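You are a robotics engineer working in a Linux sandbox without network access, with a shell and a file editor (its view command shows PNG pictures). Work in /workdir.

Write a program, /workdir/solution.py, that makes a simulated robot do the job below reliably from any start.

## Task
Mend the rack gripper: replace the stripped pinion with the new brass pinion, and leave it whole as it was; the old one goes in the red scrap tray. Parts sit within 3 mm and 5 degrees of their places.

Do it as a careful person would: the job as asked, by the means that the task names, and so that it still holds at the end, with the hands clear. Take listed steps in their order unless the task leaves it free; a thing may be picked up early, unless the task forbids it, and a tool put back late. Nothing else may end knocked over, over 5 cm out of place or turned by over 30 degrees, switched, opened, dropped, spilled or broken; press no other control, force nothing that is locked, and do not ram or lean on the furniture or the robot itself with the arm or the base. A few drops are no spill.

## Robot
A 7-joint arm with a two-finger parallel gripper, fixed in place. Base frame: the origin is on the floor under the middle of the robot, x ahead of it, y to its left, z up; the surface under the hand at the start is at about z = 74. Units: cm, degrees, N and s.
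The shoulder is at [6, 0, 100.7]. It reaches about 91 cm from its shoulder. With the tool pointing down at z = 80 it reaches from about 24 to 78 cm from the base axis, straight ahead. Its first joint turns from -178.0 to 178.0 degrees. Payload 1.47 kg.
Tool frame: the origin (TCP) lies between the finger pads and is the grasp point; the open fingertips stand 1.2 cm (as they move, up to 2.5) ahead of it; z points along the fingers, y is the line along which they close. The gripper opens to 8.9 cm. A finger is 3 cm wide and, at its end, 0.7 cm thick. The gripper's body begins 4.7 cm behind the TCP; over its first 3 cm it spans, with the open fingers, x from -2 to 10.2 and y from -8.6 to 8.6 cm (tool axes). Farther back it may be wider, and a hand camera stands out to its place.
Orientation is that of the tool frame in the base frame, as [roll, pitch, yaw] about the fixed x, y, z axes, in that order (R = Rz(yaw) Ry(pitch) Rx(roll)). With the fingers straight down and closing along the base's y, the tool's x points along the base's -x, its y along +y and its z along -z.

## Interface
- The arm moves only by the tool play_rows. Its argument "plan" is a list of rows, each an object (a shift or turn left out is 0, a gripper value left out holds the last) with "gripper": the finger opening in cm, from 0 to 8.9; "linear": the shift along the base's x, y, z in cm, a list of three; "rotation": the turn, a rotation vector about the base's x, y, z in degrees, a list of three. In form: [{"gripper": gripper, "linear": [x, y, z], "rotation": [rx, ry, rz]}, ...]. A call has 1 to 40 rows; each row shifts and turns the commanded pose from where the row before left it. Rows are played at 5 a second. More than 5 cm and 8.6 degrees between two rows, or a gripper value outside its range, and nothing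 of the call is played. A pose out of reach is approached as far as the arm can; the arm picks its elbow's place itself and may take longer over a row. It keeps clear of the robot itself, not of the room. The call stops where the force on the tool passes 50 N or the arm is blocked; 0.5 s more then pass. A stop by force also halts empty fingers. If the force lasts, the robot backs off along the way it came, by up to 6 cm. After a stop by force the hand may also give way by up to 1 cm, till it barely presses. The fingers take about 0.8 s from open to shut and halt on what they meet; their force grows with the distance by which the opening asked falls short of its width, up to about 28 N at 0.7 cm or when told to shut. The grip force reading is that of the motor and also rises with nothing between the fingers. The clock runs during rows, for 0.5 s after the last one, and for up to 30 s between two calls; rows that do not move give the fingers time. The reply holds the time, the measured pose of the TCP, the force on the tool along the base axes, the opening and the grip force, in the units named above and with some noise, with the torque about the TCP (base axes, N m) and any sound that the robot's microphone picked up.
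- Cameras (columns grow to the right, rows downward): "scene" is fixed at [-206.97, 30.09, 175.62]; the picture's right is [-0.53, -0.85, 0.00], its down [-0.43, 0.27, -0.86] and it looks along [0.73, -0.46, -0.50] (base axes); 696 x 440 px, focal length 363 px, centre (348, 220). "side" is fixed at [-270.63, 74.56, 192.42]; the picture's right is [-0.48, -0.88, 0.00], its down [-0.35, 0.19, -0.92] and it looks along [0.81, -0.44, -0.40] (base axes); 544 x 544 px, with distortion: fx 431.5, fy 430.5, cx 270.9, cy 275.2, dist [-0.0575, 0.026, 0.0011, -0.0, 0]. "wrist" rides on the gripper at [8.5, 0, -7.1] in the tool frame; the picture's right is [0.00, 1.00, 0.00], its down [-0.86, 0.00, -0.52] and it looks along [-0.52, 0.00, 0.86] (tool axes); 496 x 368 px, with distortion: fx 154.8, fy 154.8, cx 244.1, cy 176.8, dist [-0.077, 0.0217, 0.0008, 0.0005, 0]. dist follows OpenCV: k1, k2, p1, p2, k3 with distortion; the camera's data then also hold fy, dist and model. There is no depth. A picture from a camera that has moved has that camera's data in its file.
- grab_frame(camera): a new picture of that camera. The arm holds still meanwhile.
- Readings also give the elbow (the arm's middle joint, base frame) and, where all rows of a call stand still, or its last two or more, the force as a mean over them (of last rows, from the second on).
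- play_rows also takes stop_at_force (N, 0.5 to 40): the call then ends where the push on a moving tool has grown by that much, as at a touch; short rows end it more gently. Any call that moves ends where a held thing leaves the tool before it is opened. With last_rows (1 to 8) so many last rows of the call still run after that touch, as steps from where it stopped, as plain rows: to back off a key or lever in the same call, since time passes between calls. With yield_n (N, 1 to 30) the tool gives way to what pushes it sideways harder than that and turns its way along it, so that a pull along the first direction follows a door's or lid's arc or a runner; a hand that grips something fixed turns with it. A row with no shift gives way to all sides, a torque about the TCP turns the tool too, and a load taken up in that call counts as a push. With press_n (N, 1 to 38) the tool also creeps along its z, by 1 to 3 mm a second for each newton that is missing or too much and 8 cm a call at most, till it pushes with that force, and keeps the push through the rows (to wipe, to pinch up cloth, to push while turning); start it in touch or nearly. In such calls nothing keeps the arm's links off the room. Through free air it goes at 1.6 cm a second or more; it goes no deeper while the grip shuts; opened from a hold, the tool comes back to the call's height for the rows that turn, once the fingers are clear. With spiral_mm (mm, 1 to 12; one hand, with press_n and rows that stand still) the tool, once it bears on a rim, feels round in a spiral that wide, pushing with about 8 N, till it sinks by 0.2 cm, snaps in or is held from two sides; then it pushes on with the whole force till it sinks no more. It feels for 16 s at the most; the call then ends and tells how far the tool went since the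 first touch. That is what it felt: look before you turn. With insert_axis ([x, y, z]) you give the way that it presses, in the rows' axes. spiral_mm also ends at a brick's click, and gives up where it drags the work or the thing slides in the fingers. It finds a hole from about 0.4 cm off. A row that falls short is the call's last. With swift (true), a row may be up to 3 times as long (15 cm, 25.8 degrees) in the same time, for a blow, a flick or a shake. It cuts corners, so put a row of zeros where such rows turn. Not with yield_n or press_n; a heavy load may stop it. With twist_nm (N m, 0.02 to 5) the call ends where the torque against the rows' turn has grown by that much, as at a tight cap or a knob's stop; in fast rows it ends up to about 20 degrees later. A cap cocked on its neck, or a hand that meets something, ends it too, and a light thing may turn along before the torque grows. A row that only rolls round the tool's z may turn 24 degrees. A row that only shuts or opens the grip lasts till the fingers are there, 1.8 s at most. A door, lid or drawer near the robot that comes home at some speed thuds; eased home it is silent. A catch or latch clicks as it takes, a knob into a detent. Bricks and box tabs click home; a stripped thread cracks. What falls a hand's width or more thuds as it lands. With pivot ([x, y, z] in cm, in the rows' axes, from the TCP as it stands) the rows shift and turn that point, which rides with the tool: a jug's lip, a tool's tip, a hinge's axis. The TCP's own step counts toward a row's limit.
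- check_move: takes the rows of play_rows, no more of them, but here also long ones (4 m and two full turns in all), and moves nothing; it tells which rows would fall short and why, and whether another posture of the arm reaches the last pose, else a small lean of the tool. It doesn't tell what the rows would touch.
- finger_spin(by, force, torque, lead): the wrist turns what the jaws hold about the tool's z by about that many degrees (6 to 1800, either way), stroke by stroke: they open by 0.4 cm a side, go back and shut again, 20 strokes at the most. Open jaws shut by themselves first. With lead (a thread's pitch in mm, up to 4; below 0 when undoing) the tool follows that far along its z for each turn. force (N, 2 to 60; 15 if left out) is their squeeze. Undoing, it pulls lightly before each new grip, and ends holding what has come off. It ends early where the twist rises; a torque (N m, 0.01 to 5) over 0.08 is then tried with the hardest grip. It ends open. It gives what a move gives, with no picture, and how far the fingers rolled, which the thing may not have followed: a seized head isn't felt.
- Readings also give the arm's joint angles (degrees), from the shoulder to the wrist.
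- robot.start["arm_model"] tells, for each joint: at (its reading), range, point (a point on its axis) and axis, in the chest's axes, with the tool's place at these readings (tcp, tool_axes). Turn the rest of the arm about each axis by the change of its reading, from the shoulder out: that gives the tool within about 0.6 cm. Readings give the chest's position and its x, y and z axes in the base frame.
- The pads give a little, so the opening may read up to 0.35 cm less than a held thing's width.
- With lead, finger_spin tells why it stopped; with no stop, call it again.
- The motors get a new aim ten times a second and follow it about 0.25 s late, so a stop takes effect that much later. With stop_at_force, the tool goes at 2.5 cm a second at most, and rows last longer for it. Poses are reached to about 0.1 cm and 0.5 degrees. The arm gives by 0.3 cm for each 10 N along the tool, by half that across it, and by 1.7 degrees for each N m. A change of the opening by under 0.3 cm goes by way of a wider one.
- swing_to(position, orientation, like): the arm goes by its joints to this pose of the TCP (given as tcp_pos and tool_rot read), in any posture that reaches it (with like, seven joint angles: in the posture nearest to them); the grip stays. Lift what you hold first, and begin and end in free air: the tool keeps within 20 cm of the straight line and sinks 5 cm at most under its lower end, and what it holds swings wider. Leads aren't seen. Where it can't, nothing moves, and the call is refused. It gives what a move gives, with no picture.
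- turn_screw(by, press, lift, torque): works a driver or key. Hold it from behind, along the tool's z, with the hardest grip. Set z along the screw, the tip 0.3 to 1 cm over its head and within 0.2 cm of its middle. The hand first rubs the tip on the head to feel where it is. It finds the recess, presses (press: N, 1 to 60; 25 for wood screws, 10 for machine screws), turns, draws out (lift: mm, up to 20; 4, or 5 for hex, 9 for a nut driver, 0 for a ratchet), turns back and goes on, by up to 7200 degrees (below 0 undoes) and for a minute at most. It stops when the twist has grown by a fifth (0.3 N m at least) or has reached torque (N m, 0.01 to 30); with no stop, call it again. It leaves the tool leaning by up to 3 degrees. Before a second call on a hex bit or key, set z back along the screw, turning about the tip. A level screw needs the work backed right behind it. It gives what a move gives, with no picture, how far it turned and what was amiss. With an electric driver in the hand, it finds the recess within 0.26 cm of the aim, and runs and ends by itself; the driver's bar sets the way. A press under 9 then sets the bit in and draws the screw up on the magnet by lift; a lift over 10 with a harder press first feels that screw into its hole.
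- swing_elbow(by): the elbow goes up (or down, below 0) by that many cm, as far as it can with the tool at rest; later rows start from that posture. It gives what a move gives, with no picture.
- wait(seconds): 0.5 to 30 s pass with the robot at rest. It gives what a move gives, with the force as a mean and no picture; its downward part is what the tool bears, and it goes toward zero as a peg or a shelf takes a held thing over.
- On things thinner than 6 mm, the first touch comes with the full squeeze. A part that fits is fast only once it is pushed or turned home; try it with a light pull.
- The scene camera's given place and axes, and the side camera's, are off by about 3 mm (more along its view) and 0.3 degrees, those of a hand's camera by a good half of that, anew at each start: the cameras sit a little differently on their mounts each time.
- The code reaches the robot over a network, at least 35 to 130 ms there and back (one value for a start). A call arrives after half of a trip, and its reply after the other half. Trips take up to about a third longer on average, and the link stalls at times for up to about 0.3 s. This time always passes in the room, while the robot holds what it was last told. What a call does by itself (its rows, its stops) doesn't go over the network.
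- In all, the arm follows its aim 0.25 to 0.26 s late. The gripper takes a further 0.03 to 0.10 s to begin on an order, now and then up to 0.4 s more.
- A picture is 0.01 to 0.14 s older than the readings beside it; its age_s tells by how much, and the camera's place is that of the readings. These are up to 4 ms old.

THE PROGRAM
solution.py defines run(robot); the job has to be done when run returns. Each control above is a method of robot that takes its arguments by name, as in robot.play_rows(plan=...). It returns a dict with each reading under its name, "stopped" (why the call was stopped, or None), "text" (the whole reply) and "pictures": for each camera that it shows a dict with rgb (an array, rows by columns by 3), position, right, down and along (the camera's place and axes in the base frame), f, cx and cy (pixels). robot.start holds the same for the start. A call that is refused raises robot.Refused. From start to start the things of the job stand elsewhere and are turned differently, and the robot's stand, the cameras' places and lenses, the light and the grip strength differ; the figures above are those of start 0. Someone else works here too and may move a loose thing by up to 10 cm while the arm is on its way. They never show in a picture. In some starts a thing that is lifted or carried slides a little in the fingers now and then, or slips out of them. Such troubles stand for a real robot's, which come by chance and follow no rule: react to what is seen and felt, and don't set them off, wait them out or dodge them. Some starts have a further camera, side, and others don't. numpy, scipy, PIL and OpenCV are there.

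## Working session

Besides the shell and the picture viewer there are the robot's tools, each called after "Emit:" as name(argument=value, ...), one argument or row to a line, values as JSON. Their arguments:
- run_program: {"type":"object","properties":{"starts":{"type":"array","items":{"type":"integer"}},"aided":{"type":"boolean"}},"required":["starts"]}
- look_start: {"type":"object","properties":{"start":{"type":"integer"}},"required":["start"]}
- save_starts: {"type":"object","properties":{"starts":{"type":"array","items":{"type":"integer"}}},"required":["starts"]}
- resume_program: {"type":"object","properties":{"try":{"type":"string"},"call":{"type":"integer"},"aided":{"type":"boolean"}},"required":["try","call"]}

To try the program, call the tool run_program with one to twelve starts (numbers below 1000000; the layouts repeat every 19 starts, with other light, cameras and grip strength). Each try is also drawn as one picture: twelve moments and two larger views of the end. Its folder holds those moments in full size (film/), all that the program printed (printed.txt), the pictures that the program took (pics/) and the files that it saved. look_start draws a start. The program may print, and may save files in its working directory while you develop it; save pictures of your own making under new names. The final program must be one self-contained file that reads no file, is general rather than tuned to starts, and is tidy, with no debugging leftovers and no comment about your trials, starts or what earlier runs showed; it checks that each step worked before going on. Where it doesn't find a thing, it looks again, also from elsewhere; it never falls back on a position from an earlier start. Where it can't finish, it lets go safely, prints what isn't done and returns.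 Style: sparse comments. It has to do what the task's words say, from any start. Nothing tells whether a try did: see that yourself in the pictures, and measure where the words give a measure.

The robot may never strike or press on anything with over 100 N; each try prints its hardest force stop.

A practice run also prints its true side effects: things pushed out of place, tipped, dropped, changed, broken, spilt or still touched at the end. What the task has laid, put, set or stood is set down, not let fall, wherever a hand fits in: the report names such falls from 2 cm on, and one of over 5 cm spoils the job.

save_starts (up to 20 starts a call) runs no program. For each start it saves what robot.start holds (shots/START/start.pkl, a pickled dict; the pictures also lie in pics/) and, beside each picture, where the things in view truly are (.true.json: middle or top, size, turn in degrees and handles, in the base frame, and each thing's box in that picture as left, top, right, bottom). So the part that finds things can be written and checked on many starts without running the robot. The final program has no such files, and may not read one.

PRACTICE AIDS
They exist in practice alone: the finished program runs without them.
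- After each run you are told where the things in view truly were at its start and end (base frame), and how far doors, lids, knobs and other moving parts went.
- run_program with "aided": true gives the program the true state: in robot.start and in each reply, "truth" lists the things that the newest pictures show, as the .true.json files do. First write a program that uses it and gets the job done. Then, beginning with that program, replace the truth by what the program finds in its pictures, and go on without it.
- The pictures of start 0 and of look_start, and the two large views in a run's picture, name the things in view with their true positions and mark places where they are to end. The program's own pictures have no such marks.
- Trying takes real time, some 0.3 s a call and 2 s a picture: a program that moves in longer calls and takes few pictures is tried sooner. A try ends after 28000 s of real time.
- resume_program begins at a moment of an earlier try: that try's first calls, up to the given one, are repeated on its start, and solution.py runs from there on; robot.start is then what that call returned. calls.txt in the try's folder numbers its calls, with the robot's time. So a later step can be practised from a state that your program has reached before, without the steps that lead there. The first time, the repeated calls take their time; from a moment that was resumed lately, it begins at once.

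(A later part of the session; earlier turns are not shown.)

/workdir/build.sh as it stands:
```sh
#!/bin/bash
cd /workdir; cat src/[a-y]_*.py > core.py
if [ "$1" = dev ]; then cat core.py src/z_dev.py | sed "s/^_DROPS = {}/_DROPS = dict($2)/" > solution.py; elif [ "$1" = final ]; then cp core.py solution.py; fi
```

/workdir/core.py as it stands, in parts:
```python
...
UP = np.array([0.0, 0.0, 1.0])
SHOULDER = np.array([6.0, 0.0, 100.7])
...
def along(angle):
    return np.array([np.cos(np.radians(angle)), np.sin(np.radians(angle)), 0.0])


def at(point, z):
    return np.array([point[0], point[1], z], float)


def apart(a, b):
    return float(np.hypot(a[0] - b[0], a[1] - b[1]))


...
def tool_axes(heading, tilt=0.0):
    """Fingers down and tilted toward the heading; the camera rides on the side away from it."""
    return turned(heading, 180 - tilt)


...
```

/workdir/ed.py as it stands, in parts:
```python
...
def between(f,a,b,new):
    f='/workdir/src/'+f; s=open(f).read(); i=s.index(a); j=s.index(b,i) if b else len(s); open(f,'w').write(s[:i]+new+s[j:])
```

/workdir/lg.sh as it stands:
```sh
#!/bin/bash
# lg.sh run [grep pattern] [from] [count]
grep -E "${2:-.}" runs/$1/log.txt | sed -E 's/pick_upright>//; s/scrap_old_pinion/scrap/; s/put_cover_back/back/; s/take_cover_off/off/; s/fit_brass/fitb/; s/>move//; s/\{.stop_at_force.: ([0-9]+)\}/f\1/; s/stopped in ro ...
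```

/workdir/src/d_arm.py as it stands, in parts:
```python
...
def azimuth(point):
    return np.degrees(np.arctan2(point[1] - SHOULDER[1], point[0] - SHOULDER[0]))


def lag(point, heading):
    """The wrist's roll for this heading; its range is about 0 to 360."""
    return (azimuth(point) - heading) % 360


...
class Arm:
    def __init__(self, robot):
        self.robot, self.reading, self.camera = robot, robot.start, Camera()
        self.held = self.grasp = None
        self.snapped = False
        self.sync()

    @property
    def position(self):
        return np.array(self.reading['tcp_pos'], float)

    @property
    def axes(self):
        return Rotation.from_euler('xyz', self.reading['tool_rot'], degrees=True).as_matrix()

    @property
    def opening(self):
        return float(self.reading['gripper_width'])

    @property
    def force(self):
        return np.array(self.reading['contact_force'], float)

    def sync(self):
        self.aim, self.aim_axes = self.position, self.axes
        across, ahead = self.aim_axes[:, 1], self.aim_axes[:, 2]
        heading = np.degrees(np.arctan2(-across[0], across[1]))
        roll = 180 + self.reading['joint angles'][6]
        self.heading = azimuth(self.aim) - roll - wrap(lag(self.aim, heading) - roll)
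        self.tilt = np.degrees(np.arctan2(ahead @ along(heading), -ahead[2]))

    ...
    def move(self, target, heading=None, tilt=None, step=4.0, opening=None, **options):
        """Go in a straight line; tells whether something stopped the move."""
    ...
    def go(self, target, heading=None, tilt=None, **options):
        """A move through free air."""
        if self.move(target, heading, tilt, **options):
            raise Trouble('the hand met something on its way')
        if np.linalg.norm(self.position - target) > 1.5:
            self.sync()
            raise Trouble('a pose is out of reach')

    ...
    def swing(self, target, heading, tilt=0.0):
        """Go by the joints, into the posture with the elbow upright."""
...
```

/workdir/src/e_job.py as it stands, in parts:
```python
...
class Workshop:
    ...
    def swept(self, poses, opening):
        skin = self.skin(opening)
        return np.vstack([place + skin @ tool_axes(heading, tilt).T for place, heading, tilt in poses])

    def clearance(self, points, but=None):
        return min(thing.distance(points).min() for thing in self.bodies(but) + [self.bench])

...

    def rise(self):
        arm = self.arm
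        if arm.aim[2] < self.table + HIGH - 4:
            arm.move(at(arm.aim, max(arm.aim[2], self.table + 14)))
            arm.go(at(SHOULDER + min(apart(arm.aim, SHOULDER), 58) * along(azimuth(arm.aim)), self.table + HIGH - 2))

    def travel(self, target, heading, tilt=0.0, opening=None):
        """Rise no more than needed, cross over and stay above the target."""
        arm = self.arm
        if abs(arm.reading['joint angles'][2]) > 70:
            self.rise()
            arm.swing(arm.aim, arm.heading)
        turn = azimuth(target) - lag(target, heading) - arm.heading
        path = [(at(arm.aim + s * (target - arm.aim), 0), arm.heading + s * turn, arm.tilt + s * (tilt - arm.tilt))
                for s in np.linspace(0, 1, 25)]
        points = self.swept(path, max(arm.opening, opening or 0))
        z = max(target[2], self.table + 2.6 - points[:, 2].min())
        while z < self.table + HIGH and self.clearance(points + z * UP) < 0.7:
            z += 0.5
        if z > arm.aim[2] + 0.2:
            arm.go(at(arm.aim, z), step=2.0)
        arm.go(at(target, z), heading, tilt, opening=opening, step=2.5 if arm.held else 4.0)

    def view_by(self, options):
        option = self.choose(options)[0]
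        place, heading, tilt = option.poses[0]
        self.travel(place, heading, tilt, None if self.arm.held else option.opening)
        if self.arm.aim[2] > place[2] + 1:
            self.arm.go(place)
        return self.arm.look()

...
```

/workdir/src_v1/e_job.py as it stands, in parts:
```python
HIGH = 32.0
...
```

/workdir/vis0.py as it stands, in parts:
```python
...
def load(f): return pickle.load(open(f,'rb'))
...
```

View /workdir/runs/026_start22/film.png

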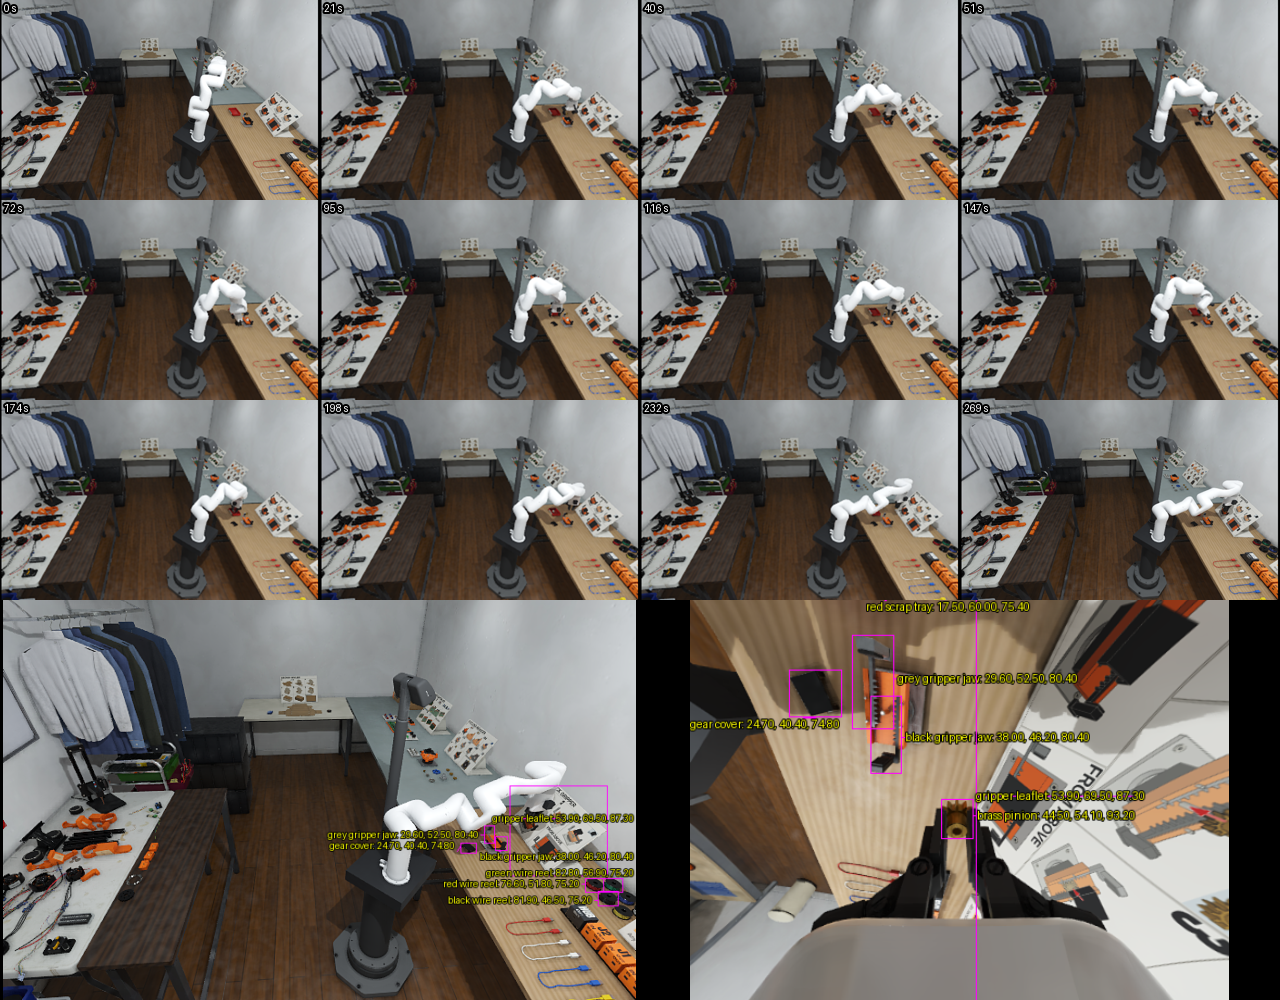

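```bash
cd /workdir && wc -l runs/026_start22/log.txt; ./lg.sh 026_start22 . 100 40
```

```text
137 runs/026_start22/log.txt
104 fitb>close_jaws 22 f4 t 193.8 at [30.77,52.26,84.35] [-180.0,0.2,134.8] F [2.8,-1.2,1.0] w 0.01 J [39,32,31,99,-20,54,-57]   
105 fitb>close_jaws>go 5  t 195.4 at [33.79,49.28,84.27] [180.0,0.0,135.0] F [0.1,0.1,-0.1] w 0.01 J [34,30,31,103,-19,53,-62]   
106 fitb>view_over>travel>go 2  t 196.4 at [33.67,49.22,86.77] [180.0,0.0,135.1] F [0.2,-0.2,-0.9] w 0.01 J [33,27,32,102,-17,56,-63]   
107 fitb>view_over>travel>go 4  t 197.8 at [31.82,61.03,86.91] [179.9,-0.1,120.2] F [0.3,0.3,0.2] w 2.81 J [51,47,26,69,-20,68,-43]   
   PIC 22 fitb-pick_upright-view_over []
109 fitb>approach>travel>go 8  t 200.3 at [28.83,66.46,79.62] [179.9,0.2,176.5] F [0.5,-0.8,0.4] w 2.81 J [56,64,32,51,-31,71,-94]   
110 fitb>approach>lower 1 f5 t 201.1 at [28.82,66.46,79.6] [-180.0,0.1,176.5] F [-0.6,0.4,-0.3] w 2.81 J [56,65,32,51,-31,71,-94]   
   PIC 23 fitb-pick_upright [('brass pinion',[-0.18,-0.05,4.6],-154.0,0)]
112 fitb>close_on>lower 4 f5 t 202.5 at [29.0,66.37,77.8] [-180.0,0.1,176.5] F [0.4,0.5,-0.1] w 2.81 J [56,66,32,52,-31,69,-94]   
113 fitb>close_on>settle>shift 1  t 203.3 at [29.14,66.37,77.64] [-180.0,0.1,176.5] F [0.8,0.6,0.3] w 2.81 J [56,66,32,52,-31,69,-94]   
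114 fitb>close_on>settle>shift 1  t 204.0 at [29.07,66.44,77.53] [-180.0,0.1,176.5] F [0.9,-0.2,0.2] w 2.81 J [56,66,32,51,-31,69,-94]   
115 fitb>close_on>grip 1  t 205.2 at [29.08,66.44,77.56] [-180.0,0.1,176.5] F [0.5,0.6,0.8] w 1.46 J [56,66,32,51,-31,69,-94]   
119 fitb>put_on_shaft>travel>go 6  t 211.0 at [28.92,66.16,88.17] [-176.6,1.6,176.5] F [0.6,0.4,-0.2] w 1.46 J [67,70,27,22,-28,93,-100]   
120 fitb>put_on_shaft>travel>go 9  t 212.1 at [29.81,63.5,88.26] [-176.2,1.3,164.2] F [-0.5,0.4,0.2] w 1.46 J [72,82,28,-4,-30,105,-94]   REACH
121 empty_hand>pull>shift 13 f22 t 215.2 at [29.87,63.54,90.75] [-176.2,1.3,164.2] F [0.5,0.2,0.7] w 1.46 J [71,78,28,1,-29,105,-93]   
122 empty_hand>park>travel>go 11  t 217.2 at [31.71,62.49,89.73] [-176.3,1.3,161.9] F [0.4,-0.6,0.2] w 1.46 J [70,81,28,-4,-30,106,-94]   REACH
123 empty_hand>pull>shift 13 f22 t 220.4 at [31.63,62.47,92.37] [-176.3,1.3,161.9] F [0.2,-0.6,-0.1] w 1.46 J [69,76,28,1,-29,106,-93]   
124 empty_hand>park>travel>go 10  t 222.1 at [33.36,61.36,91.12] [-176.3,1.3,159.6] F [-0.4,-0.9,-0.3] w 1.46 J [69,80,27,-4,-29,108,-93]   REACH
125 empty_hand>pull>shift 13 f22 t 225.3 at [33.31,61.46,93.6] [-176.4,1.3,159.6] F [0.9,-0.5,-0.6] w 1.46 J [67,75,27,2,-29,107,-92]   
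126 empty_hand>park>travel>go 10  t 227.1 at [34.96,60.41,92.39] [-176.7,0.9,157.8] F [0.0,-0.2,-0.6] w 1.46 J [67,79,27,-4,-29,108,-93]   REACH
127 empty_hand>pull>shift 13 f22 t 230.3 at [34.89,60.48,94.85] [-176.7,0.9,157.8] F [0.0,-1.3,0.0] w 1.46 J [65,74,27,2,-28,108,-92]   
128 empty_hand>park>travel>go 10  t 232.2 at [36.63,59.42,93.16] [-176.3,0.7,155.7] F [0.3,0.7,-0.3] w 1.46 J [65,77,30,-2,-32,109,-92]   REACH
129 empty_hand>pull>shift 13 f22 t 235.3 at [36.67,59.45,95.69] [-176.4,0.7,155.7] F [-0.8,0.5,-0.1] w 1.46 J [62,71,31,5,-31,108,-91]   
130 empty_hand>park>travel>go 9  t 237.2 at [37.99,58.5,93.89] [-176.9,0.8,153.8] F [0.9,0.4,-1.2] w 1.46 J [64,77,30,-4,-32,110,-92]   REACH
131 empty_hand>pull>shift 13 f22 t 240.4 at [37.96,58.73,96.44] [-176.9,0.8,153.8] F [0.2,0.1,-0.2] w 1.46 J [61,71,30,5,-31,108,-90]   
132 empty_hand>park>travel>go 9  t 242.4 at [39.35,57.65,94.41] [-177.0,0.8,152.0] F [0.3,0.0,0.2] w 1.46 J [62,76,30,-4,-31,110,-92]   REACH
133 empty_hand>pull>shift 13 f22 t 245.6 at [39.22,57.85,97.03] [-177.0,0.8,152.0] F [-0.3,0.1,-0.8] w 1.46 J [60,70,30,5,-30,109,-90]   
134 empty_hand>park>travel>go 9  t 247.4 at [40.69,56.76,94.71] [-177.2,0.5,150.3] F [0.4,-0.3,-0.8] w 1.46 J [61,76,29,-4,-30,110,-92]   REACH
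135 empty_hand>pull>shift 13 f22 t 250.5 at [40.68,56.93,97.33] [-177.3,0.5,150.3] F [-0.7,0.1,-0.6] w 1.46 J [59,70,30,4,-30,109,-90]   
136 empty_hand>park>travel>go 9  t 252.3 at [42.23,55.93,94.58] [-177.5,0.5,148.5] F [-0.4,0.1,-0.8] w 1.46 J [60,77,32,-5,-33,110,-91]   REACH
137 empty_hand>pull>shift 13 f22 t 255.5 at [42.16,56.05,96.98] [-177.5,0.5,148.5] F [-0.7,-0.5,-0.2] w 1.46 J [58,71,32,2,-32,109,-90]   
138 empty_hand>park>travel>go 8  t 257.4 at [43.3,55.35,94.65] [-177.4,0.4,146.8] F [0.6,0.4,-0.7] w 1.46 J [58,76,32,-4,-33,110,-90]   REACH
139 stand_clear>empty_hand>pull>shift 13 f22 t 260.6 at [43.09,55.35,97.03] [-177.4,0.4,146.8] F [-0.3,-0.4,-0.1] w 1.46 J [57,72,32,2,-32,109,-89]   
140 stand_clear>empty_hand>park>travel>go 8  t 262.4 at [43.85,54.85,94.87] [-177.5,0.4,145.9] F [-0.3,0.1,-0.7] w 1.46 J [58,76,31,-4,-32,110,-90]   REACH
141 stand_clear>empty_hand>pull>shift 13 f22 t 265.6 at [43.93,54.94,97.42] [-177.5,0.3,145.9] F [-0.6,0.6,-0.5] w 1.46 J [55,70,32,4,-31,109,-88]   
142 stand_clear>empty_hand>park>travel>go 8  t 267.5 at [44.69,54.23,95.27] [-177.5,0.4,145.4] F [0.2,-0.2,-0.6] w 1.46 J [57,76,31,-4,-32,110,-91]   REACH
143 stand_clear>rise 1  t 268.2 at [44.75,54.29,95.36] [-177.5,0.3,145.4] F [-0.3,0.5,-1.0] w 1.46 J [56,75,31,-2,-32,110,-90]   
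144 stand_clear>rise>go 4  t 269.0 at [44.59,54.1,95.79] [-177.5,0.4,145.4] F [0.2,0.4,-0.5] w 1.46 J [57,75,31,-3,-32,110,-90]   REACH
```

```bash
cd /workdir && cat > tmp/p1.py <<'EOF'
from ed import *
between('d_arm.py', "def strain(", "class Arm:", '''def stretch(place, heading, tilt):
    """How far the wrist is from the shoulder; the elbow is straight at about 65."""
    wrist = place - 26.9 * tool_axes(heading, tilt)[:, 2] - 7.6 * along(azimuth(place))
    return np.linalg.norm(wrist - SHOULDER)


def drawn_in(place, heading, tilt):
    return place - np.clip(stretch(place, heading, tilt) - 63, 0, 3) * along(azimuth(place))


def strain(place, heading, tilt):
    """How near a pose comes to the ends of the wrist's roll and of the arm's reach."""
    return np.interp(abs(lag(place, heading) - 180), [130, 155, 165], [0, 1, 30]) + \\
        np.interp(stretch(place, heading, tilt), [16, 22, 61.5, 63.5, 65], [30, 0, 0, 1.5, 30])


''')
EOF
cat ed.py; python3 - <<'EOF'
import pickle, numpy as np
s=pickle.load(open('/workdir/shots/0/start.pkl','rb'))
for j in s['arm_model']['joints'] if 'joints' in s['arm_model'] else s['arm_model'].items(): print(j)
EOF
```

```text
def sub(f,a,b):
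    f='/workdir/src/'+f; s=open(f).read(); assert s.count(a)==1,(f,a,s.count(a)); open(f,'w').write(s.replace(a,b))
def between(f,a,b,new):
    f='/workdir/src/'+f; s=open(f).read(); i=s.index(a); j=s.index(b,i) if b else len(s); open(f,'w').write(s[:i]+new+s[j:])
('at', [60.35, -23.52, -21.53, 114.98, -8.45, 87.11, -139.1])
('range', [[-175.0, 175.0], [-116.0, 118.0], [-175.0, 175.0], [-3.0, 181.0], [-175.0, 175.0], [-95.0, 178.0], [-175.0, 175.0]])
('point', [[6.0, 0.0, 0.0], [6.0, 0.0, 0.0], [0.21, -10.16, 26.87], [4.1, -7.22, 28.81], [31.0, 14.56, 34.74], [31.0, 14.56, 34.74], [36.75, 19.53, 25.03]])
('axis', [[0.0, 0.0, 1.0], [-0.869, 0.4947, 0.0], [-0.1975, -0.3469, 0.9169], [-0.6419, 0.7526, 0.1465], [0.755, 0.6538, -0.0507], [-0.6546, 0.7559, -0.0003], [0.0001, -0.0003, -1.0]])
('slides', [False, False, False, False, False, False, False])
('tcp', [36.75, 19.53, 10.05])
('tool_axes', [[-1.0, 0.0001, 0.0], [0.0001, 1.0, -0.0003], [0.0001, -0.0003, -1.0]])
```

```bash
cd /workdir && cat >> tmp/p1.py <<'EOF'
between('e_job.py', "    def rise(self):", "    def view_by(", '''    def rise(self):
        """Go high over the table; a twisted or overstretched arm takes its usual posture there."""
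        arm = self.arm
        top = at(SHOULDER + min(apart(arm.aim, SHOULDER), 58) * along(azimuth(arm.aim)), self.table + HIGH - 2)
        if arm.aim[2] < top[2] - 2:
            arm.move(drawn_in(at(arm.aim, max(arm.aim[2], self.table + 14)), arm.heading, arm.tilt))
            arm.move(top)
        if arm.awkward:
            arm.swing(top, arm.heading)

    def travel(self, target, heading, tilt=0.0, opening=None):
        """Rise no more than needed, cross over and stay above the target."""
        arm = self.arm
        if arm.awkward:
            self.rise()
        turn = azimuth(target) - lag(target, heading) - arm.heading
        path = [(at(arm.aim + s * (target - arm.aim), 0), arm.heading + s * turn, arm.tilt + s * (tilt - arm.tilt))
                for s in np.linspace(0, 1, 25)]
        points = self.swept(path, max(arm.opening, opening or 0))
        z = max(target[2], self.table + 2.6 - points[:, 2].min())
        while z < self.table + HIGH and self.clearance(points + z * UP) < 0.7:
            z += 0.5
        if z > arm.aim[2] + 0.2:
            arm.go(drawn_in(at(arm.aim, z), arm.heading, arm.tilt), step=2.0)
        arm.go(drawn_in(at(target, z), heading, tilt), heading, tilt, opening=opening, step=2.5 if arm.held else 4.0)

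''')
sub('d_arm.py', '''    def sync(self):
''', '''    @property
    def awkward(self):
        joints = self.reading['joint angles']
        return abs(joints[2]) > 70 or joints[3] < 32

    def sync(self):
''')
sub('e_job.py', '''        if self.arm.aim[2] > place[2] + 1:
            self.arm.go(place)''', '''        if np.linalg.norm(self.arm.aim - place) > 1:
            self.arm.go(place)''')
EOF
PYTHONPATH=. python3 tmp/p1.py && ./build.sh dev && cat poses.py t11.py | head -80
```

```text
from data import *
import core,time,pickle,sys
from core import *
def loadpose(f):
    D=pickle.load(open(f,'rb')); d=os.path.dirname(f)
    cam=Camera(); cam.wood=D['wood']; cam.balanced=True
    pics=D['pics']
    V=[mkview(cam,load(glob.glob(f'{d}/{i:02d}_*.pkl')[0])) for i in pics]
    cam.mount=D['mount']; cam.drift=D['drift']
    bodies=[Body(b,o,axes=a) for b,o,a in D['bodies']]
    for b in bodies: b.yaw=float(np.degrees(np.arctan2(b.axes[1,0],b.axes[0,0])))
    part={'cover':Cover('cover','dark'),'brass pinion':Pinion('brass pinion','brass'),'stripped pinion':Pinion('stripped pinion','pale')}[D['name']]
    return D,V,bodies,part
if __name__=='__main__':
    ims=[]
    for f in sys.argv[1:]:
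        D,V,bodies,part=loadpose(f)
        ims+=panes(part,V,D['c'],D['R'],bodies,sc=2)
    tile(ims,6,'tmp/a.png')
from poses import *
from multiprocessing import Pool
def one(f):
    D,V,bodies,part=loadpose(f)
    bodies[0]=Body(HOUSING+PINS,bodies[0].origin,bodies[0].yaw)
    t0=time.time(); c,R,q=find_pose(part,V,D['guess'],D['table'],bodies); t=D['true']
    D.update(c=c,R=R,q=q); pickle.dump(D,open(f,'wb'))
    return '%s %s loc %s err %s tilt %.0f/%s q %.2f %.1fs'%(f[5:],part.name[:3],bodies[0].local(c).round(1),t and (c-t['centre']).round(1),np.degrees(np.arccos(np.clip(R[2,2],-1,1))),t and t['tilt'],q,time.time()-t0)
cv2.setNumThreads(1)
with Pool(2) as p:
    for r in p.imap(one,sys.argv[1:]): print(r)
```

Emit:
run_program(
  starts=[38,39,40,41,42,43,44,45,46,47],
  aided=true,
)

```text
start 38: the program ran to its end; ended at 163 s after 101 calls; force stops 0; side effects: none; picture: runs/027_start38/film.png
truly, at the start (base frame, cm): brass pinion middle [31.4, 53.2, 75.0], turned 78.0 degrees; gear cover middle [37.3, 45.8, 80.3], turned -45.0 degrees; red scrap tray top [21.1, 56.4, 74.4], turned -45.0 degrees; black gripper jaw middle [41.5, 42.6, 80.4], slid to 0.0 (shut 0.0, open 2.0); grey gripper jaw middle [33.2, 49.0, 80.4], slid to 0.0 (shut 0.0, open 2.0); gripper leaflet middle [50.3, 59.2, 87.3], turned -45.0 degrees
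truly, at the end (base frame, cm): gear cover middle [37.3, 45.8, 80.3], turned -45.0 degrees; stripped pinion middle [21.1, 56.4, 75.4], turned -30.0 degrees; red scrap tray top [21.1, 56.4, 74.4], turned -45.0 degrees; black gripper jaw middle [41.5, 42.6, 80.4], slid to 0.0 (shut 0.0, open 2.0); grey gripper jaw middle [33.2, 49.0, 80.4], slid to 0.0 (shut 0.0, open 2.0); gripper leaflet middle [50.3, 59.2, 87.3], turned -45.0 degrees; red scrap tray middle [21.1, 56.4, 75.4], turned -45.0 degrees
truly, parts that move: black gripper jaw slides from 0 (shut) to 20 (open) mm: 0 at the start, 0 to 0 on the way, 0 at the end; grey gripper jaw slides from 0 (shut) to 20 (open) mm: 0 at the start, 0 to 0 on the way, 0 at the end
Trying to fit the brass pinion: the brass pinion has been moved.
  teeth 0.6 clarity 0.81 rise 0.0
  held cover [ 0.07 -0.01 -0.09] -0.6
  cover rise -0.13 0.79
Done: the brass pinion is fitted, the cover is back on and the stripped pinion is in the tray.
calls 101 pics 23 cpu 20 t 162.7 housing [37.34 45.81 73.97] 314.8 seat [37.39 45.75 79.47]

start 39: the program ran to its end; ended at 220 s after 144 calls; force stops 0; side effects: none; picture: runs/027_start39/film.png
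truly, at the start (base frame, cm): brass pinion middle [35.9, 40.1, 75.0], turned -104.0 degrees; gear cover middle [30.3, 52.9, 80.3], turned -45.0 degrees; red scrap tray top [14.0, 63.5, 74.4], turned -45.0 degrees; red lead middle [55.6, 11.8, 74.3]; red plug middle [61.2, 21.1, 74.6], turned -45.0 degrees; black gripper jaw middle [34.4, 49.7, 80.4], slid to 0.0 (shut 0.0, open 2.0); red plug middle [64.9, 17.4, 74.6], turned -45.0 degrees; white plug middle [68.3, 14.0, 74.6], turned -45.0 degrees
truly, at the end (base frame, cm): gear cover middle [30.3, 52.9, 80.3], turned -44.0 degrees; stripped pinion middle [13.8, 63.3, 75.4], turned -42.0 degrees; red scrap tray top [14.0, 63.5, 74.4], turned -45.0 degrees; black gripper jaw middle [34.4, 49.7, 80.4], slid to 0.0 (shut 0.0, open 2.0); grey gripper jaw middle [26.1, 56.1, 80.4], slid to 0.0 (shut 0.0, open 2.0); red scrap tray middle [14.0, 63.5, 75.4], turned -45.0 degrees; gripper leaflet middle [46.5, 79.0, 87.3], turned -56.0 degrees
truly, parts that move: black gripper jaw slides from 0 (shut) to 20 (open) mm: 0 at the start, 0 to 0 on the way, 0 at the end; grey gripper jaw slides from 0 (shut) to 20 (open) mm: 0 at the start, 0 to 0 on the way, 0 at the end
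  teeth 1.2 clarity 0.79 rise 0.0
Trying to put the cover back: the cover has been moved.
Trying to put the cover back: the cover does not stand free where it was.
  pose cover pic 24 [21.4 49.8 74.8] tilt 0 q 0.95 | true ([21.4, 49.7, 74.8], 0)
  pose cover pic 27 [18.5 47.1 74.8] tilt 0 q 0.95 | true ([18.4, 47.1, 74.8], 0)
  held cover [-0.08 -0.02  0.01] 0.0
  cover rise 0.13 0.83
Done: the brass pinion is fitted, the cover is back on and the stripped pinion is in the tray.
calls 144 pics 32 cpu 33 t 220.2 housing [30.27 52.9  74.01] 315.1 seat [30.35 52.86 79.51]

start 40: the program ran to its end; ended at 145 s after 104 calls; force stops 0; side effects: none; picture: runs/027_start40/film.png
truly, at the start (base frame, cm): brass pinion middle [19.8, 43.9, 75.0], turned 98.0 degrees; gear cover middle [30.3, 52.9, 80.3], turned -45.0 degrees; red scrap tray top [14.0, 63.5, 74.4], turned -45.0 degrees; grey gripper jaw middle [26.1, 56.1, 80.4], slid to 0.0 (shut 0.0, open 2.0); black gripper jaw middle [34.4, 49.7, 80.4], slid to 0.0 (shut 0.0, open 2.0); red scrap tray middle [14.0, 63.5, 75.4], turned -45.0 degrees
truly, at the end (base frame, cm): gear cover middle [30.3, 52.9, 80.3], turned -45.0 degrees; stripped pinion middle [13.9, 63.5, 75.4], turned -30.0 degrees; red scrap tray top [14.0, 63.5, 74.4], turned -45.0 degrees; grey gripper jaw middle [26.1, 56.1, 80.4], slid to -0.0 (shut 0.0, open 2.0); black gripper jaw middle [34.4, 49.7, 80.4], slid to 0.0 (shut 0.0, open 2.0); red scrap tray middle [14.0, 63.5, 75.4], turned -45.0 degrees; gripper leaflet middle [46.6, 76.4, 87.3], turned -30.0 degrees
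truly, parts that move: grey gripper jaw slides from 0 (shut) to 20 (open) mm: 0 at the start, 0 to 0 on the way, -0 at the end; black gripper jaw slides from 0 (shut) to 20 (open) mm: 0 at the start, 0 to 0 on the way, 0 at the end
  teeth 3.9 clarity 0.75 rise 0.0
  teeth -1.0 clarity 0.79 rise 0.0
  held cover [-0.11 -0.01  0.03] 0.1
  cover rise -0.12 0.94
Done: the brass pinion is fitted, the cover is back on and the stripped pinion is in the tray.
calls 104 pics 22 cpu 19 t 145.4 housing [30.28 52.91 74.02] 315.0 seat [30.27 52.85 79.52]

start 41: the program ran to its end; ended at 172 s after 114 calls; force stops 0; side effects: none; picture: runs/027_start41/film.png
truly, at the start (base frame, cm): brass pinion middle [29.0, 66.4, 75.0], turned -154.0 degrees; gear cover middle [33.8, 49.4, 80.3], turned -45.0 degrees; stripped pinion middle [33.8, 49.4, 79.6], turned -45.0 degrees; red scrap tray top [17.5, 60.0, 74.4], turned -45.0 degrees; black gripper jaw middle [38.0, 46.2, 80.4], slid to 0.0 (shut 0.0, open 2.0); red lead middle [59.1, 8.2, 74.3]; red plug middle [64.8, 17.5, 74.6], turned -45.0 degrees; red plug middle [68.4, 13.9, 74.6], turned -45.0 degrees; grey gripper jaw middle [29.6, 52.5, 80.4], slid to 0.0 (shut 0.0, open 2.0); white plug middle [71.8, 10.5, 74.6], turned -45.0 degrees
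truly, at the end (base frame, cm): gear cover middle [33.8, 49.4, 80.3], turned -45.0 degrees; stripped pinion middle [17.1, 59.9, 75.4], turned -8.0 degrees; red scrap tray top [17.5, 60.0, 74.4], turned -45.0 degrees; black gripper jaw middle [38.0, 46.2, 80.4], slid to 0.0 (shut 0.0, open 2.0); grey gripper jaw middle [29.6, 52.5, 80.4], slid to 0.0 (shut 0.0, open 2.0); red scrap tray middle [17.5, 60.0, 75.4], turned -45.0 degrees; gripper leaflet middle [53.9, 69.5, 87.3], turned -53.0 degrees
truly, parts that move: black gripper jaw slides from 0 (shut) to 20 (open) mm: 0 at the start, 0 to 0 on the way, 0 at the end; grey gripper jaw slides from 0 (shut) to 20 (open) mm: 0 at the start, 0 to 0 on the way, 0 at the end
  teeth 13.0 clarity 0.77 rise 0.9
  teeth -0.4 clarity 0.81 rise 0.0
Trying to put the cover back: the cover has been moved.
  held cover [ 0.03  0.04 -0.05] 0.0
  cover rise -0.06 0.90
Done: the brass pinion is fitted, the cover is back on and the stripped pinion is in the tray.
calls 114 pics 27 cpu 23 t 171.7 housing [33.8  49.35 73.98] 315.0 seat [33.88 49.3  79.48]

start 42: the program ran to its end; ended at 140 s after 95 calls; force stops 0; side effects: none; picture: runs/027_start42/film.png
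truly, at the start (base frame, cm): brass pinion middle [34.2, 40.0, 75.0], turned -104.0 degrees; gear cover middle [40.9, 49.4, 80.3], turned -45.0 degrees; red scrap tray top [24.6, 60.0, 74.4], turned -45.0 degrees; red scrap tray middle [24.6, 60.0, 75.4], turned -45.0 degrees; grey gripper jaw middle [36.7, 52.5, 80.4], slid to 0.0 (shut 0.0, open 2.0)
truly, at the end (base frame, cm): brass pinion middle [40.9, 49.4, 79.6], turned -165.0 degrees; gear cover middle [40.9, 49.4, 80.3], turned -45.0 degrees; stripped pinion middle [24.4, 60.1, 75.4], turned -30.0 degrees; red scrap tray top [24.6, 60.0, 74.4], turned -45.0 degrees; black gripper jaw middle [45.0, 46.2, 80.4], slid to 0.0 (shut 0.0, open 2.0); grey gripper jaw middle [36.7, 52.5, 80.4], slid to 0.0 (shut 0.0, open 2.0); gripper leaflet middle [53.9, 63.2, 87.3], turned -35.0 degrees; red scrap tray middle [24.6, 60.0, 75.4], turned -45.0 degrees
truly, parts that move: grey gripper jaw slides from 0 (shut) to 20 (open) mm: 0 at the start, 0 to 0 on the way, 0 at the end; black gripper jaw slides from 0 (shut) to 20 (open) mm: 0 at the start, 0 to 0 on the way, 0 at the end
  teeth -0.7 clarity 0.78 rise 0.0
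  held cover [ 0.    0.03 -0.06] -0.4
  cover rise -0.07 0.89
Done: the brass pinion is fitted, the cover is back on and the stripped pinion is in the tray.
calls 95 pics 21 cpu 17 t 139.5 housing [40.88 49.36 73.96] 314.9 seat [40.94 49.27 79.46]

start 43: the program ran to its end; ended at 149 s after 100 calls; force stops 0; side effects: none; picture: runs/027_start43/film.png
truly, at the start (base frame, cm): brass pinion middle [36.6, 41.9, 75.0], turned -154.0 degrees; gear cover middle [26.7, 49.4, 80.3], turned -45.0 degrees; red scrap tray top [10.5, 60.0, 74.4], turned -45.0 degrees; black gripper jaw middle [30.9, 46.2, 80.4], slid to 0.0 (shut 0.0, open 2.0); grey gripper jaw middle [22.6, 52.5, 80.4], slid to 0.0 (shut 0.0, open 2.0); gripper leaflet middle [36.1, 74.0, 87.3], turned -38.0 degrees
truly, at the end (base frame, cm): gear cover middle [26.7, 49.4, 80.3], turned -45.0 degrees; stripped pinion middle [10.4, 60.1, 75.4], turned -29.0 degrees; red scrap tray top [10.5, 60.0, 74.4], turned -45.0 degrees; black gripper jaw middle [30.8, 46.2, 80.4], slid to 0.06 (shut 0.0, open 2.0); grey gripper jaw middle [22.6, 52.5, 80.4], slid to 0.02 (shut 0.0, open 2.0); gripper leaflet middle [36.1, 74.0, 87.3], turned -38.0 degrees; red scrap tray middle [10.5, 60.0, 75.4], turned -45.0 degrees
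truly, parts that move: black gripper jaw slides from 0 (shut) to 20 (open) mm: 0 at the start, 0 to 0.9 on the way, 0.6 at the end; grey gripper jaw slides from 0 (shut) to 20 (open) mm: 0 at the start, 0 to 1.1 on the way, 0.2 at the end
  teeth 8.1 clarity 0.76 rise 0.1
  teeth -1.3 clarity 0.79 rise 0.1
  held cover [-0.02 -0.01 -0.04] 0.2
  cover rise 0.01 0.89
Done: the brass pinion is fitted, the cover is back on and the stripped pinion is in the tray.
calls 100 pics 22 cpu 19 t 149.0 housing [26.71 49.36 73.98] 315.1 seat [26.76 49.34 79.48]

start 44: the program ran to its end; ended at 151 s after 98 calls; force stops 0; side effects: none; picture: runs/027_start44/film.png
truly, at the start (base frame, cm): brass pinion middle [32.5, 40.1, 75.0], turned 14.0 degrees; gear cover middle [26.7, 49.4, 80.3], turned -45.0 degrees; red scrap tray top [10.5, 60.0, 74.4], turned -45.0 degrees; grey gripper jaw middle [22.6, 52.5, 80.4], slid to 0.0 (shut 0.0, open 2.0); black gripper jaw middle [30.9, 46.2, 80.4], slid to 0.0 (shut 0.0, open 2.0); red scrap tray middle [10.5, 60.0, 75.4], turned -45.0 degrees
truly, at the end (base frame, cm): gear cover middle [26.7, 49.4, 80.3], turned -45.0 degrees; stripped pinion middle [10.4, 60.5, 75.4], turned -30.0 degrees; red scrap tray top [10.5, 60.0, 74.4], turned -45.0 degrees; grey gripper jaw middle [22.6, 52.5, 80.4], slid to -0.0 (shut 0.0, open 2.0); black gripper jaw middle [30.9, 46.2, 80.4], slid to -0.0 (shut 0.0, open 2.0); gripper leaflet middle [36.5, 65.1, 87.3], turned -40.0 degrees; red scrap tray middle [10.5, 60.0, 75.4], turned -45.0 degrees
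truly, parts that move: grey gripper jaw slides from 0 (shut) to 20 (open) mm: 0 at the start, 0 to 0 on the way, -0 at the end; black gripper jaw slides from 0 (shut) to 20 (open) mm: 0 at the start, 0 to 0 on the way, -0 at the end
Trying to fit the brass pinion: the brass pinion has been moved.
  teeth 3.3 clarity 0.81 rise 0.1
  held cover [-0.01 -0.03 -0.  ] 0.1
  cover rise -0.11 0.81
Done: the brass pinion is fitted, the cover is back on and the stripped pinion is in the tray.
calls 98 pics 23 cpu 18 t 151.2 housing [26.71 49.36 74.13] 315.0 seat [26.78 49.3  79.63]

start 45: the program ran to its end; ended at 153 s after 106 calls; force stops 0; side effects: none; picture: runs/027_start45/film.png
truly, at the start (base frame, cm): brass pinion middle [19.8, 50.7, 75.0], turned -88.0 degrees; gear cover middle [30.3, 60.0, 80.3], turned -45.0 degrees; red scrap tray top [14.0, 70.6, 74.4], turned -45.0 degrees; black gripper jaw middle [34.4, 56.8, 80.4], slid to 0.0 (shut 0.0, open 2.0); red lead middle [55.6, 18.9, 74.3]; red plug middle [61.2, 28.1, 74.6], turned -45.0 degrees; grey gripper jaw middle [26.1, 63.1, 80.4], slid to 0.0 (shut 0.0, open 2.0); red plug middle [64.9, 24.5, 74.6], turned -45.0 degrees; white plug middle [68.3, 21.1, 74.6], turned -45.0 degrees
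truly, at the end (base frame, cm): gear cover middle [30.3, 60.0, 80.3], turned -45.0 degrees; stripped pinion middle [15.2, 68.3, 75.4], turned -15.0 degrees; red scrap tray top [14.0, 70.6, 74.4], turned -45.0 degrees; black gripper jaw middle [34.4, 56.8, 80.4], slid to 0.0 (shut 0.0, open 2.0); grey gripper jaw middle [26.1, 63.1, 80.4], slid to 0.0 (shut 0.0, open 2.0); red scrap tray middle [14.0, 70.6, 75.4], turned -45.0 degrees; gripper leaflet middle [41.2, 83.6, 87.3], turned -30.0 degrees
truly, parts that move: black gripper jaw slides from 0 (shut) to 20 (open) mm: 0 at the start, 0 to 0 on the way, 0 at the end; grey gripper jaw slides from 0 (shut) to 20 (open) mm: 0 at the start, 0 to 0 on the way, 0 at the end
Trying to take the cover off: the cover slipped out of the fingers.
  pose cover pic 15 [30.3 47.  74.9] tilt 0 q 0.87 | true ([30.3, 47.0, 74.8], 0)
  teeth 0.6 clarity 0.83 rise 0.0
  held cover [-0.14 -0.    0.09] -0.1
  cover rise -0.08 0.82
Done: the brass pinion is fitted, the cover is back on and the stripped pinion is in the tray.
calls 106 pics 26 cpu 24 t 153.2 housing [30.28 59.95 74.1 ] 315.0 seat [30.3  59.93 79.6 ]

start 46: the program ran to its end; ended at 148 s after 97 calls; force stops 0; side effects: none; picture: runs/027_start46/film.png
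truly, at the start (base frame, cm): brass pinion middle [51.6, 28.9, 75.0], turned -41.0 degrees; gear cover middle [40.9, 49.4, 80.3], turned -45.0 degrees; stripped pinion middle [40.9, 49.4, 79.6], turned -45.0 degrees; red scrap tray top [24.6, 60.0, 74.4], turned -45.0 degrees; red lead middle [66.2, 8.2, 74.3]; red plug middle [71.8, 17.5, 74.6], turned -45.0 degrees; red plug middle [75.5, 13.9, 74.6], turned -45.0 degrees; white plug middle [78.9, 10.5, 74.6], turned -45.0 degrees
truly, at the end (base frame, cm): gear cover middle [40.9, 49.4, 80.3], turned -45.0 degrees; stripped pinion middle [24.4, 60.0, 75.4], turned -30.0 degrees; red scrap tray top [24.6, 60.0, 74.4], turned -45.0 degrees; grey gripper jaw middle [36.7, 52.5, 80.4], slid to 0.0 (shut 0.0, open 2.0); black gripper jaw middle [45.0, 46.2, 80.4], slid to 0.0 (shut 0.0, open 2.0); red scrap tray middle [24.6, 60.0, 75.4], turned -45.0 degrees; gripper leaflet middle [57.3, 72.3, 87.3], turned -49.0 degrees
truly, parts that move: black gripper jaw slides from 0 (shut) to 20 (open) mm: 0 at the start, 0 to 0 on the way, 0 at the end; grey gripper jaw slides from 0 (shut) to 20 (open) mm: 0 at the start, 0 to 0 on the way, 0 at the end
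  teeth 0.2 clarity 0.76 rise 0.0
  held cover [-0.13 -0.01  0.02] 0.1
  cover rise -0.10 0.70
Done: the brass pinion is fitted, the cover is back on and the stripped pinion is in the tray.
calls 97 pics 23 cpu 22 t 148.3 housing [40.86 49.37 74.03] 315.0 seat [40.9  49.31 79.53]

start 47: the program ran to its end; ended at 172 s after 108 calls; force stops 0; side effects: none; picture: runs/027_start47/film.png
truly, at the start (base frame, cm): brass pinion middle [48.7, 47.0, 75.0], turned -54.0 degrees; gear cover middle [37.3, 52.9, 80.3], turned -45.0 degrees; red scrap tray top [21.1, 63.5, 74.4], turned -45.0 degrees; black gripper jaw middle [41.5, 49.7, 80.4], slid to 0.0 (shut 0.0, open 2.0); red plug middle [68.3, 21.1, 74.6], turned -45.0 degrees; red lead middle [62.7, 11.8, 74.3]; grey gripper jaw middle [33.2, 56.1, 80.4], slid to 0.0 (shut 0.0, open 2.0); red plug middle [72.0, 17.4, 74.6], turned -45.0 degrees; white plug middle [75.4, 14.0, 74.6], turned -45.0 degrees; gripper leaflet middle [51.2, 67.9, 87.3], turned -43.0 degrees
truly, at the end (base frame, cm): gear cover middle [37.3, 52.9, 80.3], turned -45.0 degrees; stripped pinion middle [20.9, 63.5, 75.4], turned -30.0 degrees; red scrap tray top [21.1, 63.5, 74.4], turned -45.0 degrees; black gripper jaw middle [41.5, 49.7, 80.4], slid to 0.0 (shut 0.0, open 2.0); grey gripper jaw middle [33.2, 56.1, 80.4], slid to -0.0 (shut 0.0, open 2.0); gripper leaflet middle [51.2, 67.9, 87.3], turned -43.0 degrees; red scrap tray middle [21.1, 63.5, 75.4], turned -45.0 degrees
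truly, parts that move: black gripper jaw slides from 0 (shut) to 20 (open) mm: 0 at the start, 0 to 0 on the way, 0 at the end; grey gripper jaw slides from 0 (shut) to 20 (open) mm: 0 at the start, 0 to 0 on the way, -0 at the end
Trying to fit the brass pinion: the brass pinion has been moved.
  teeth -2.3 clarity 0.81 rise 0.1
  held cover [-0.03  0.03 -0.02] 0.4
  cover rise -0.09 0.88
Done: the brass pinion is fitted, the cover is back on and the stripped pinion is in the tray.
calls 108 pics 26 cpu 23 t 172.2 housing [37.34 52.91 73.94] 315.1 seat [37.39 52.84 79.44]
```

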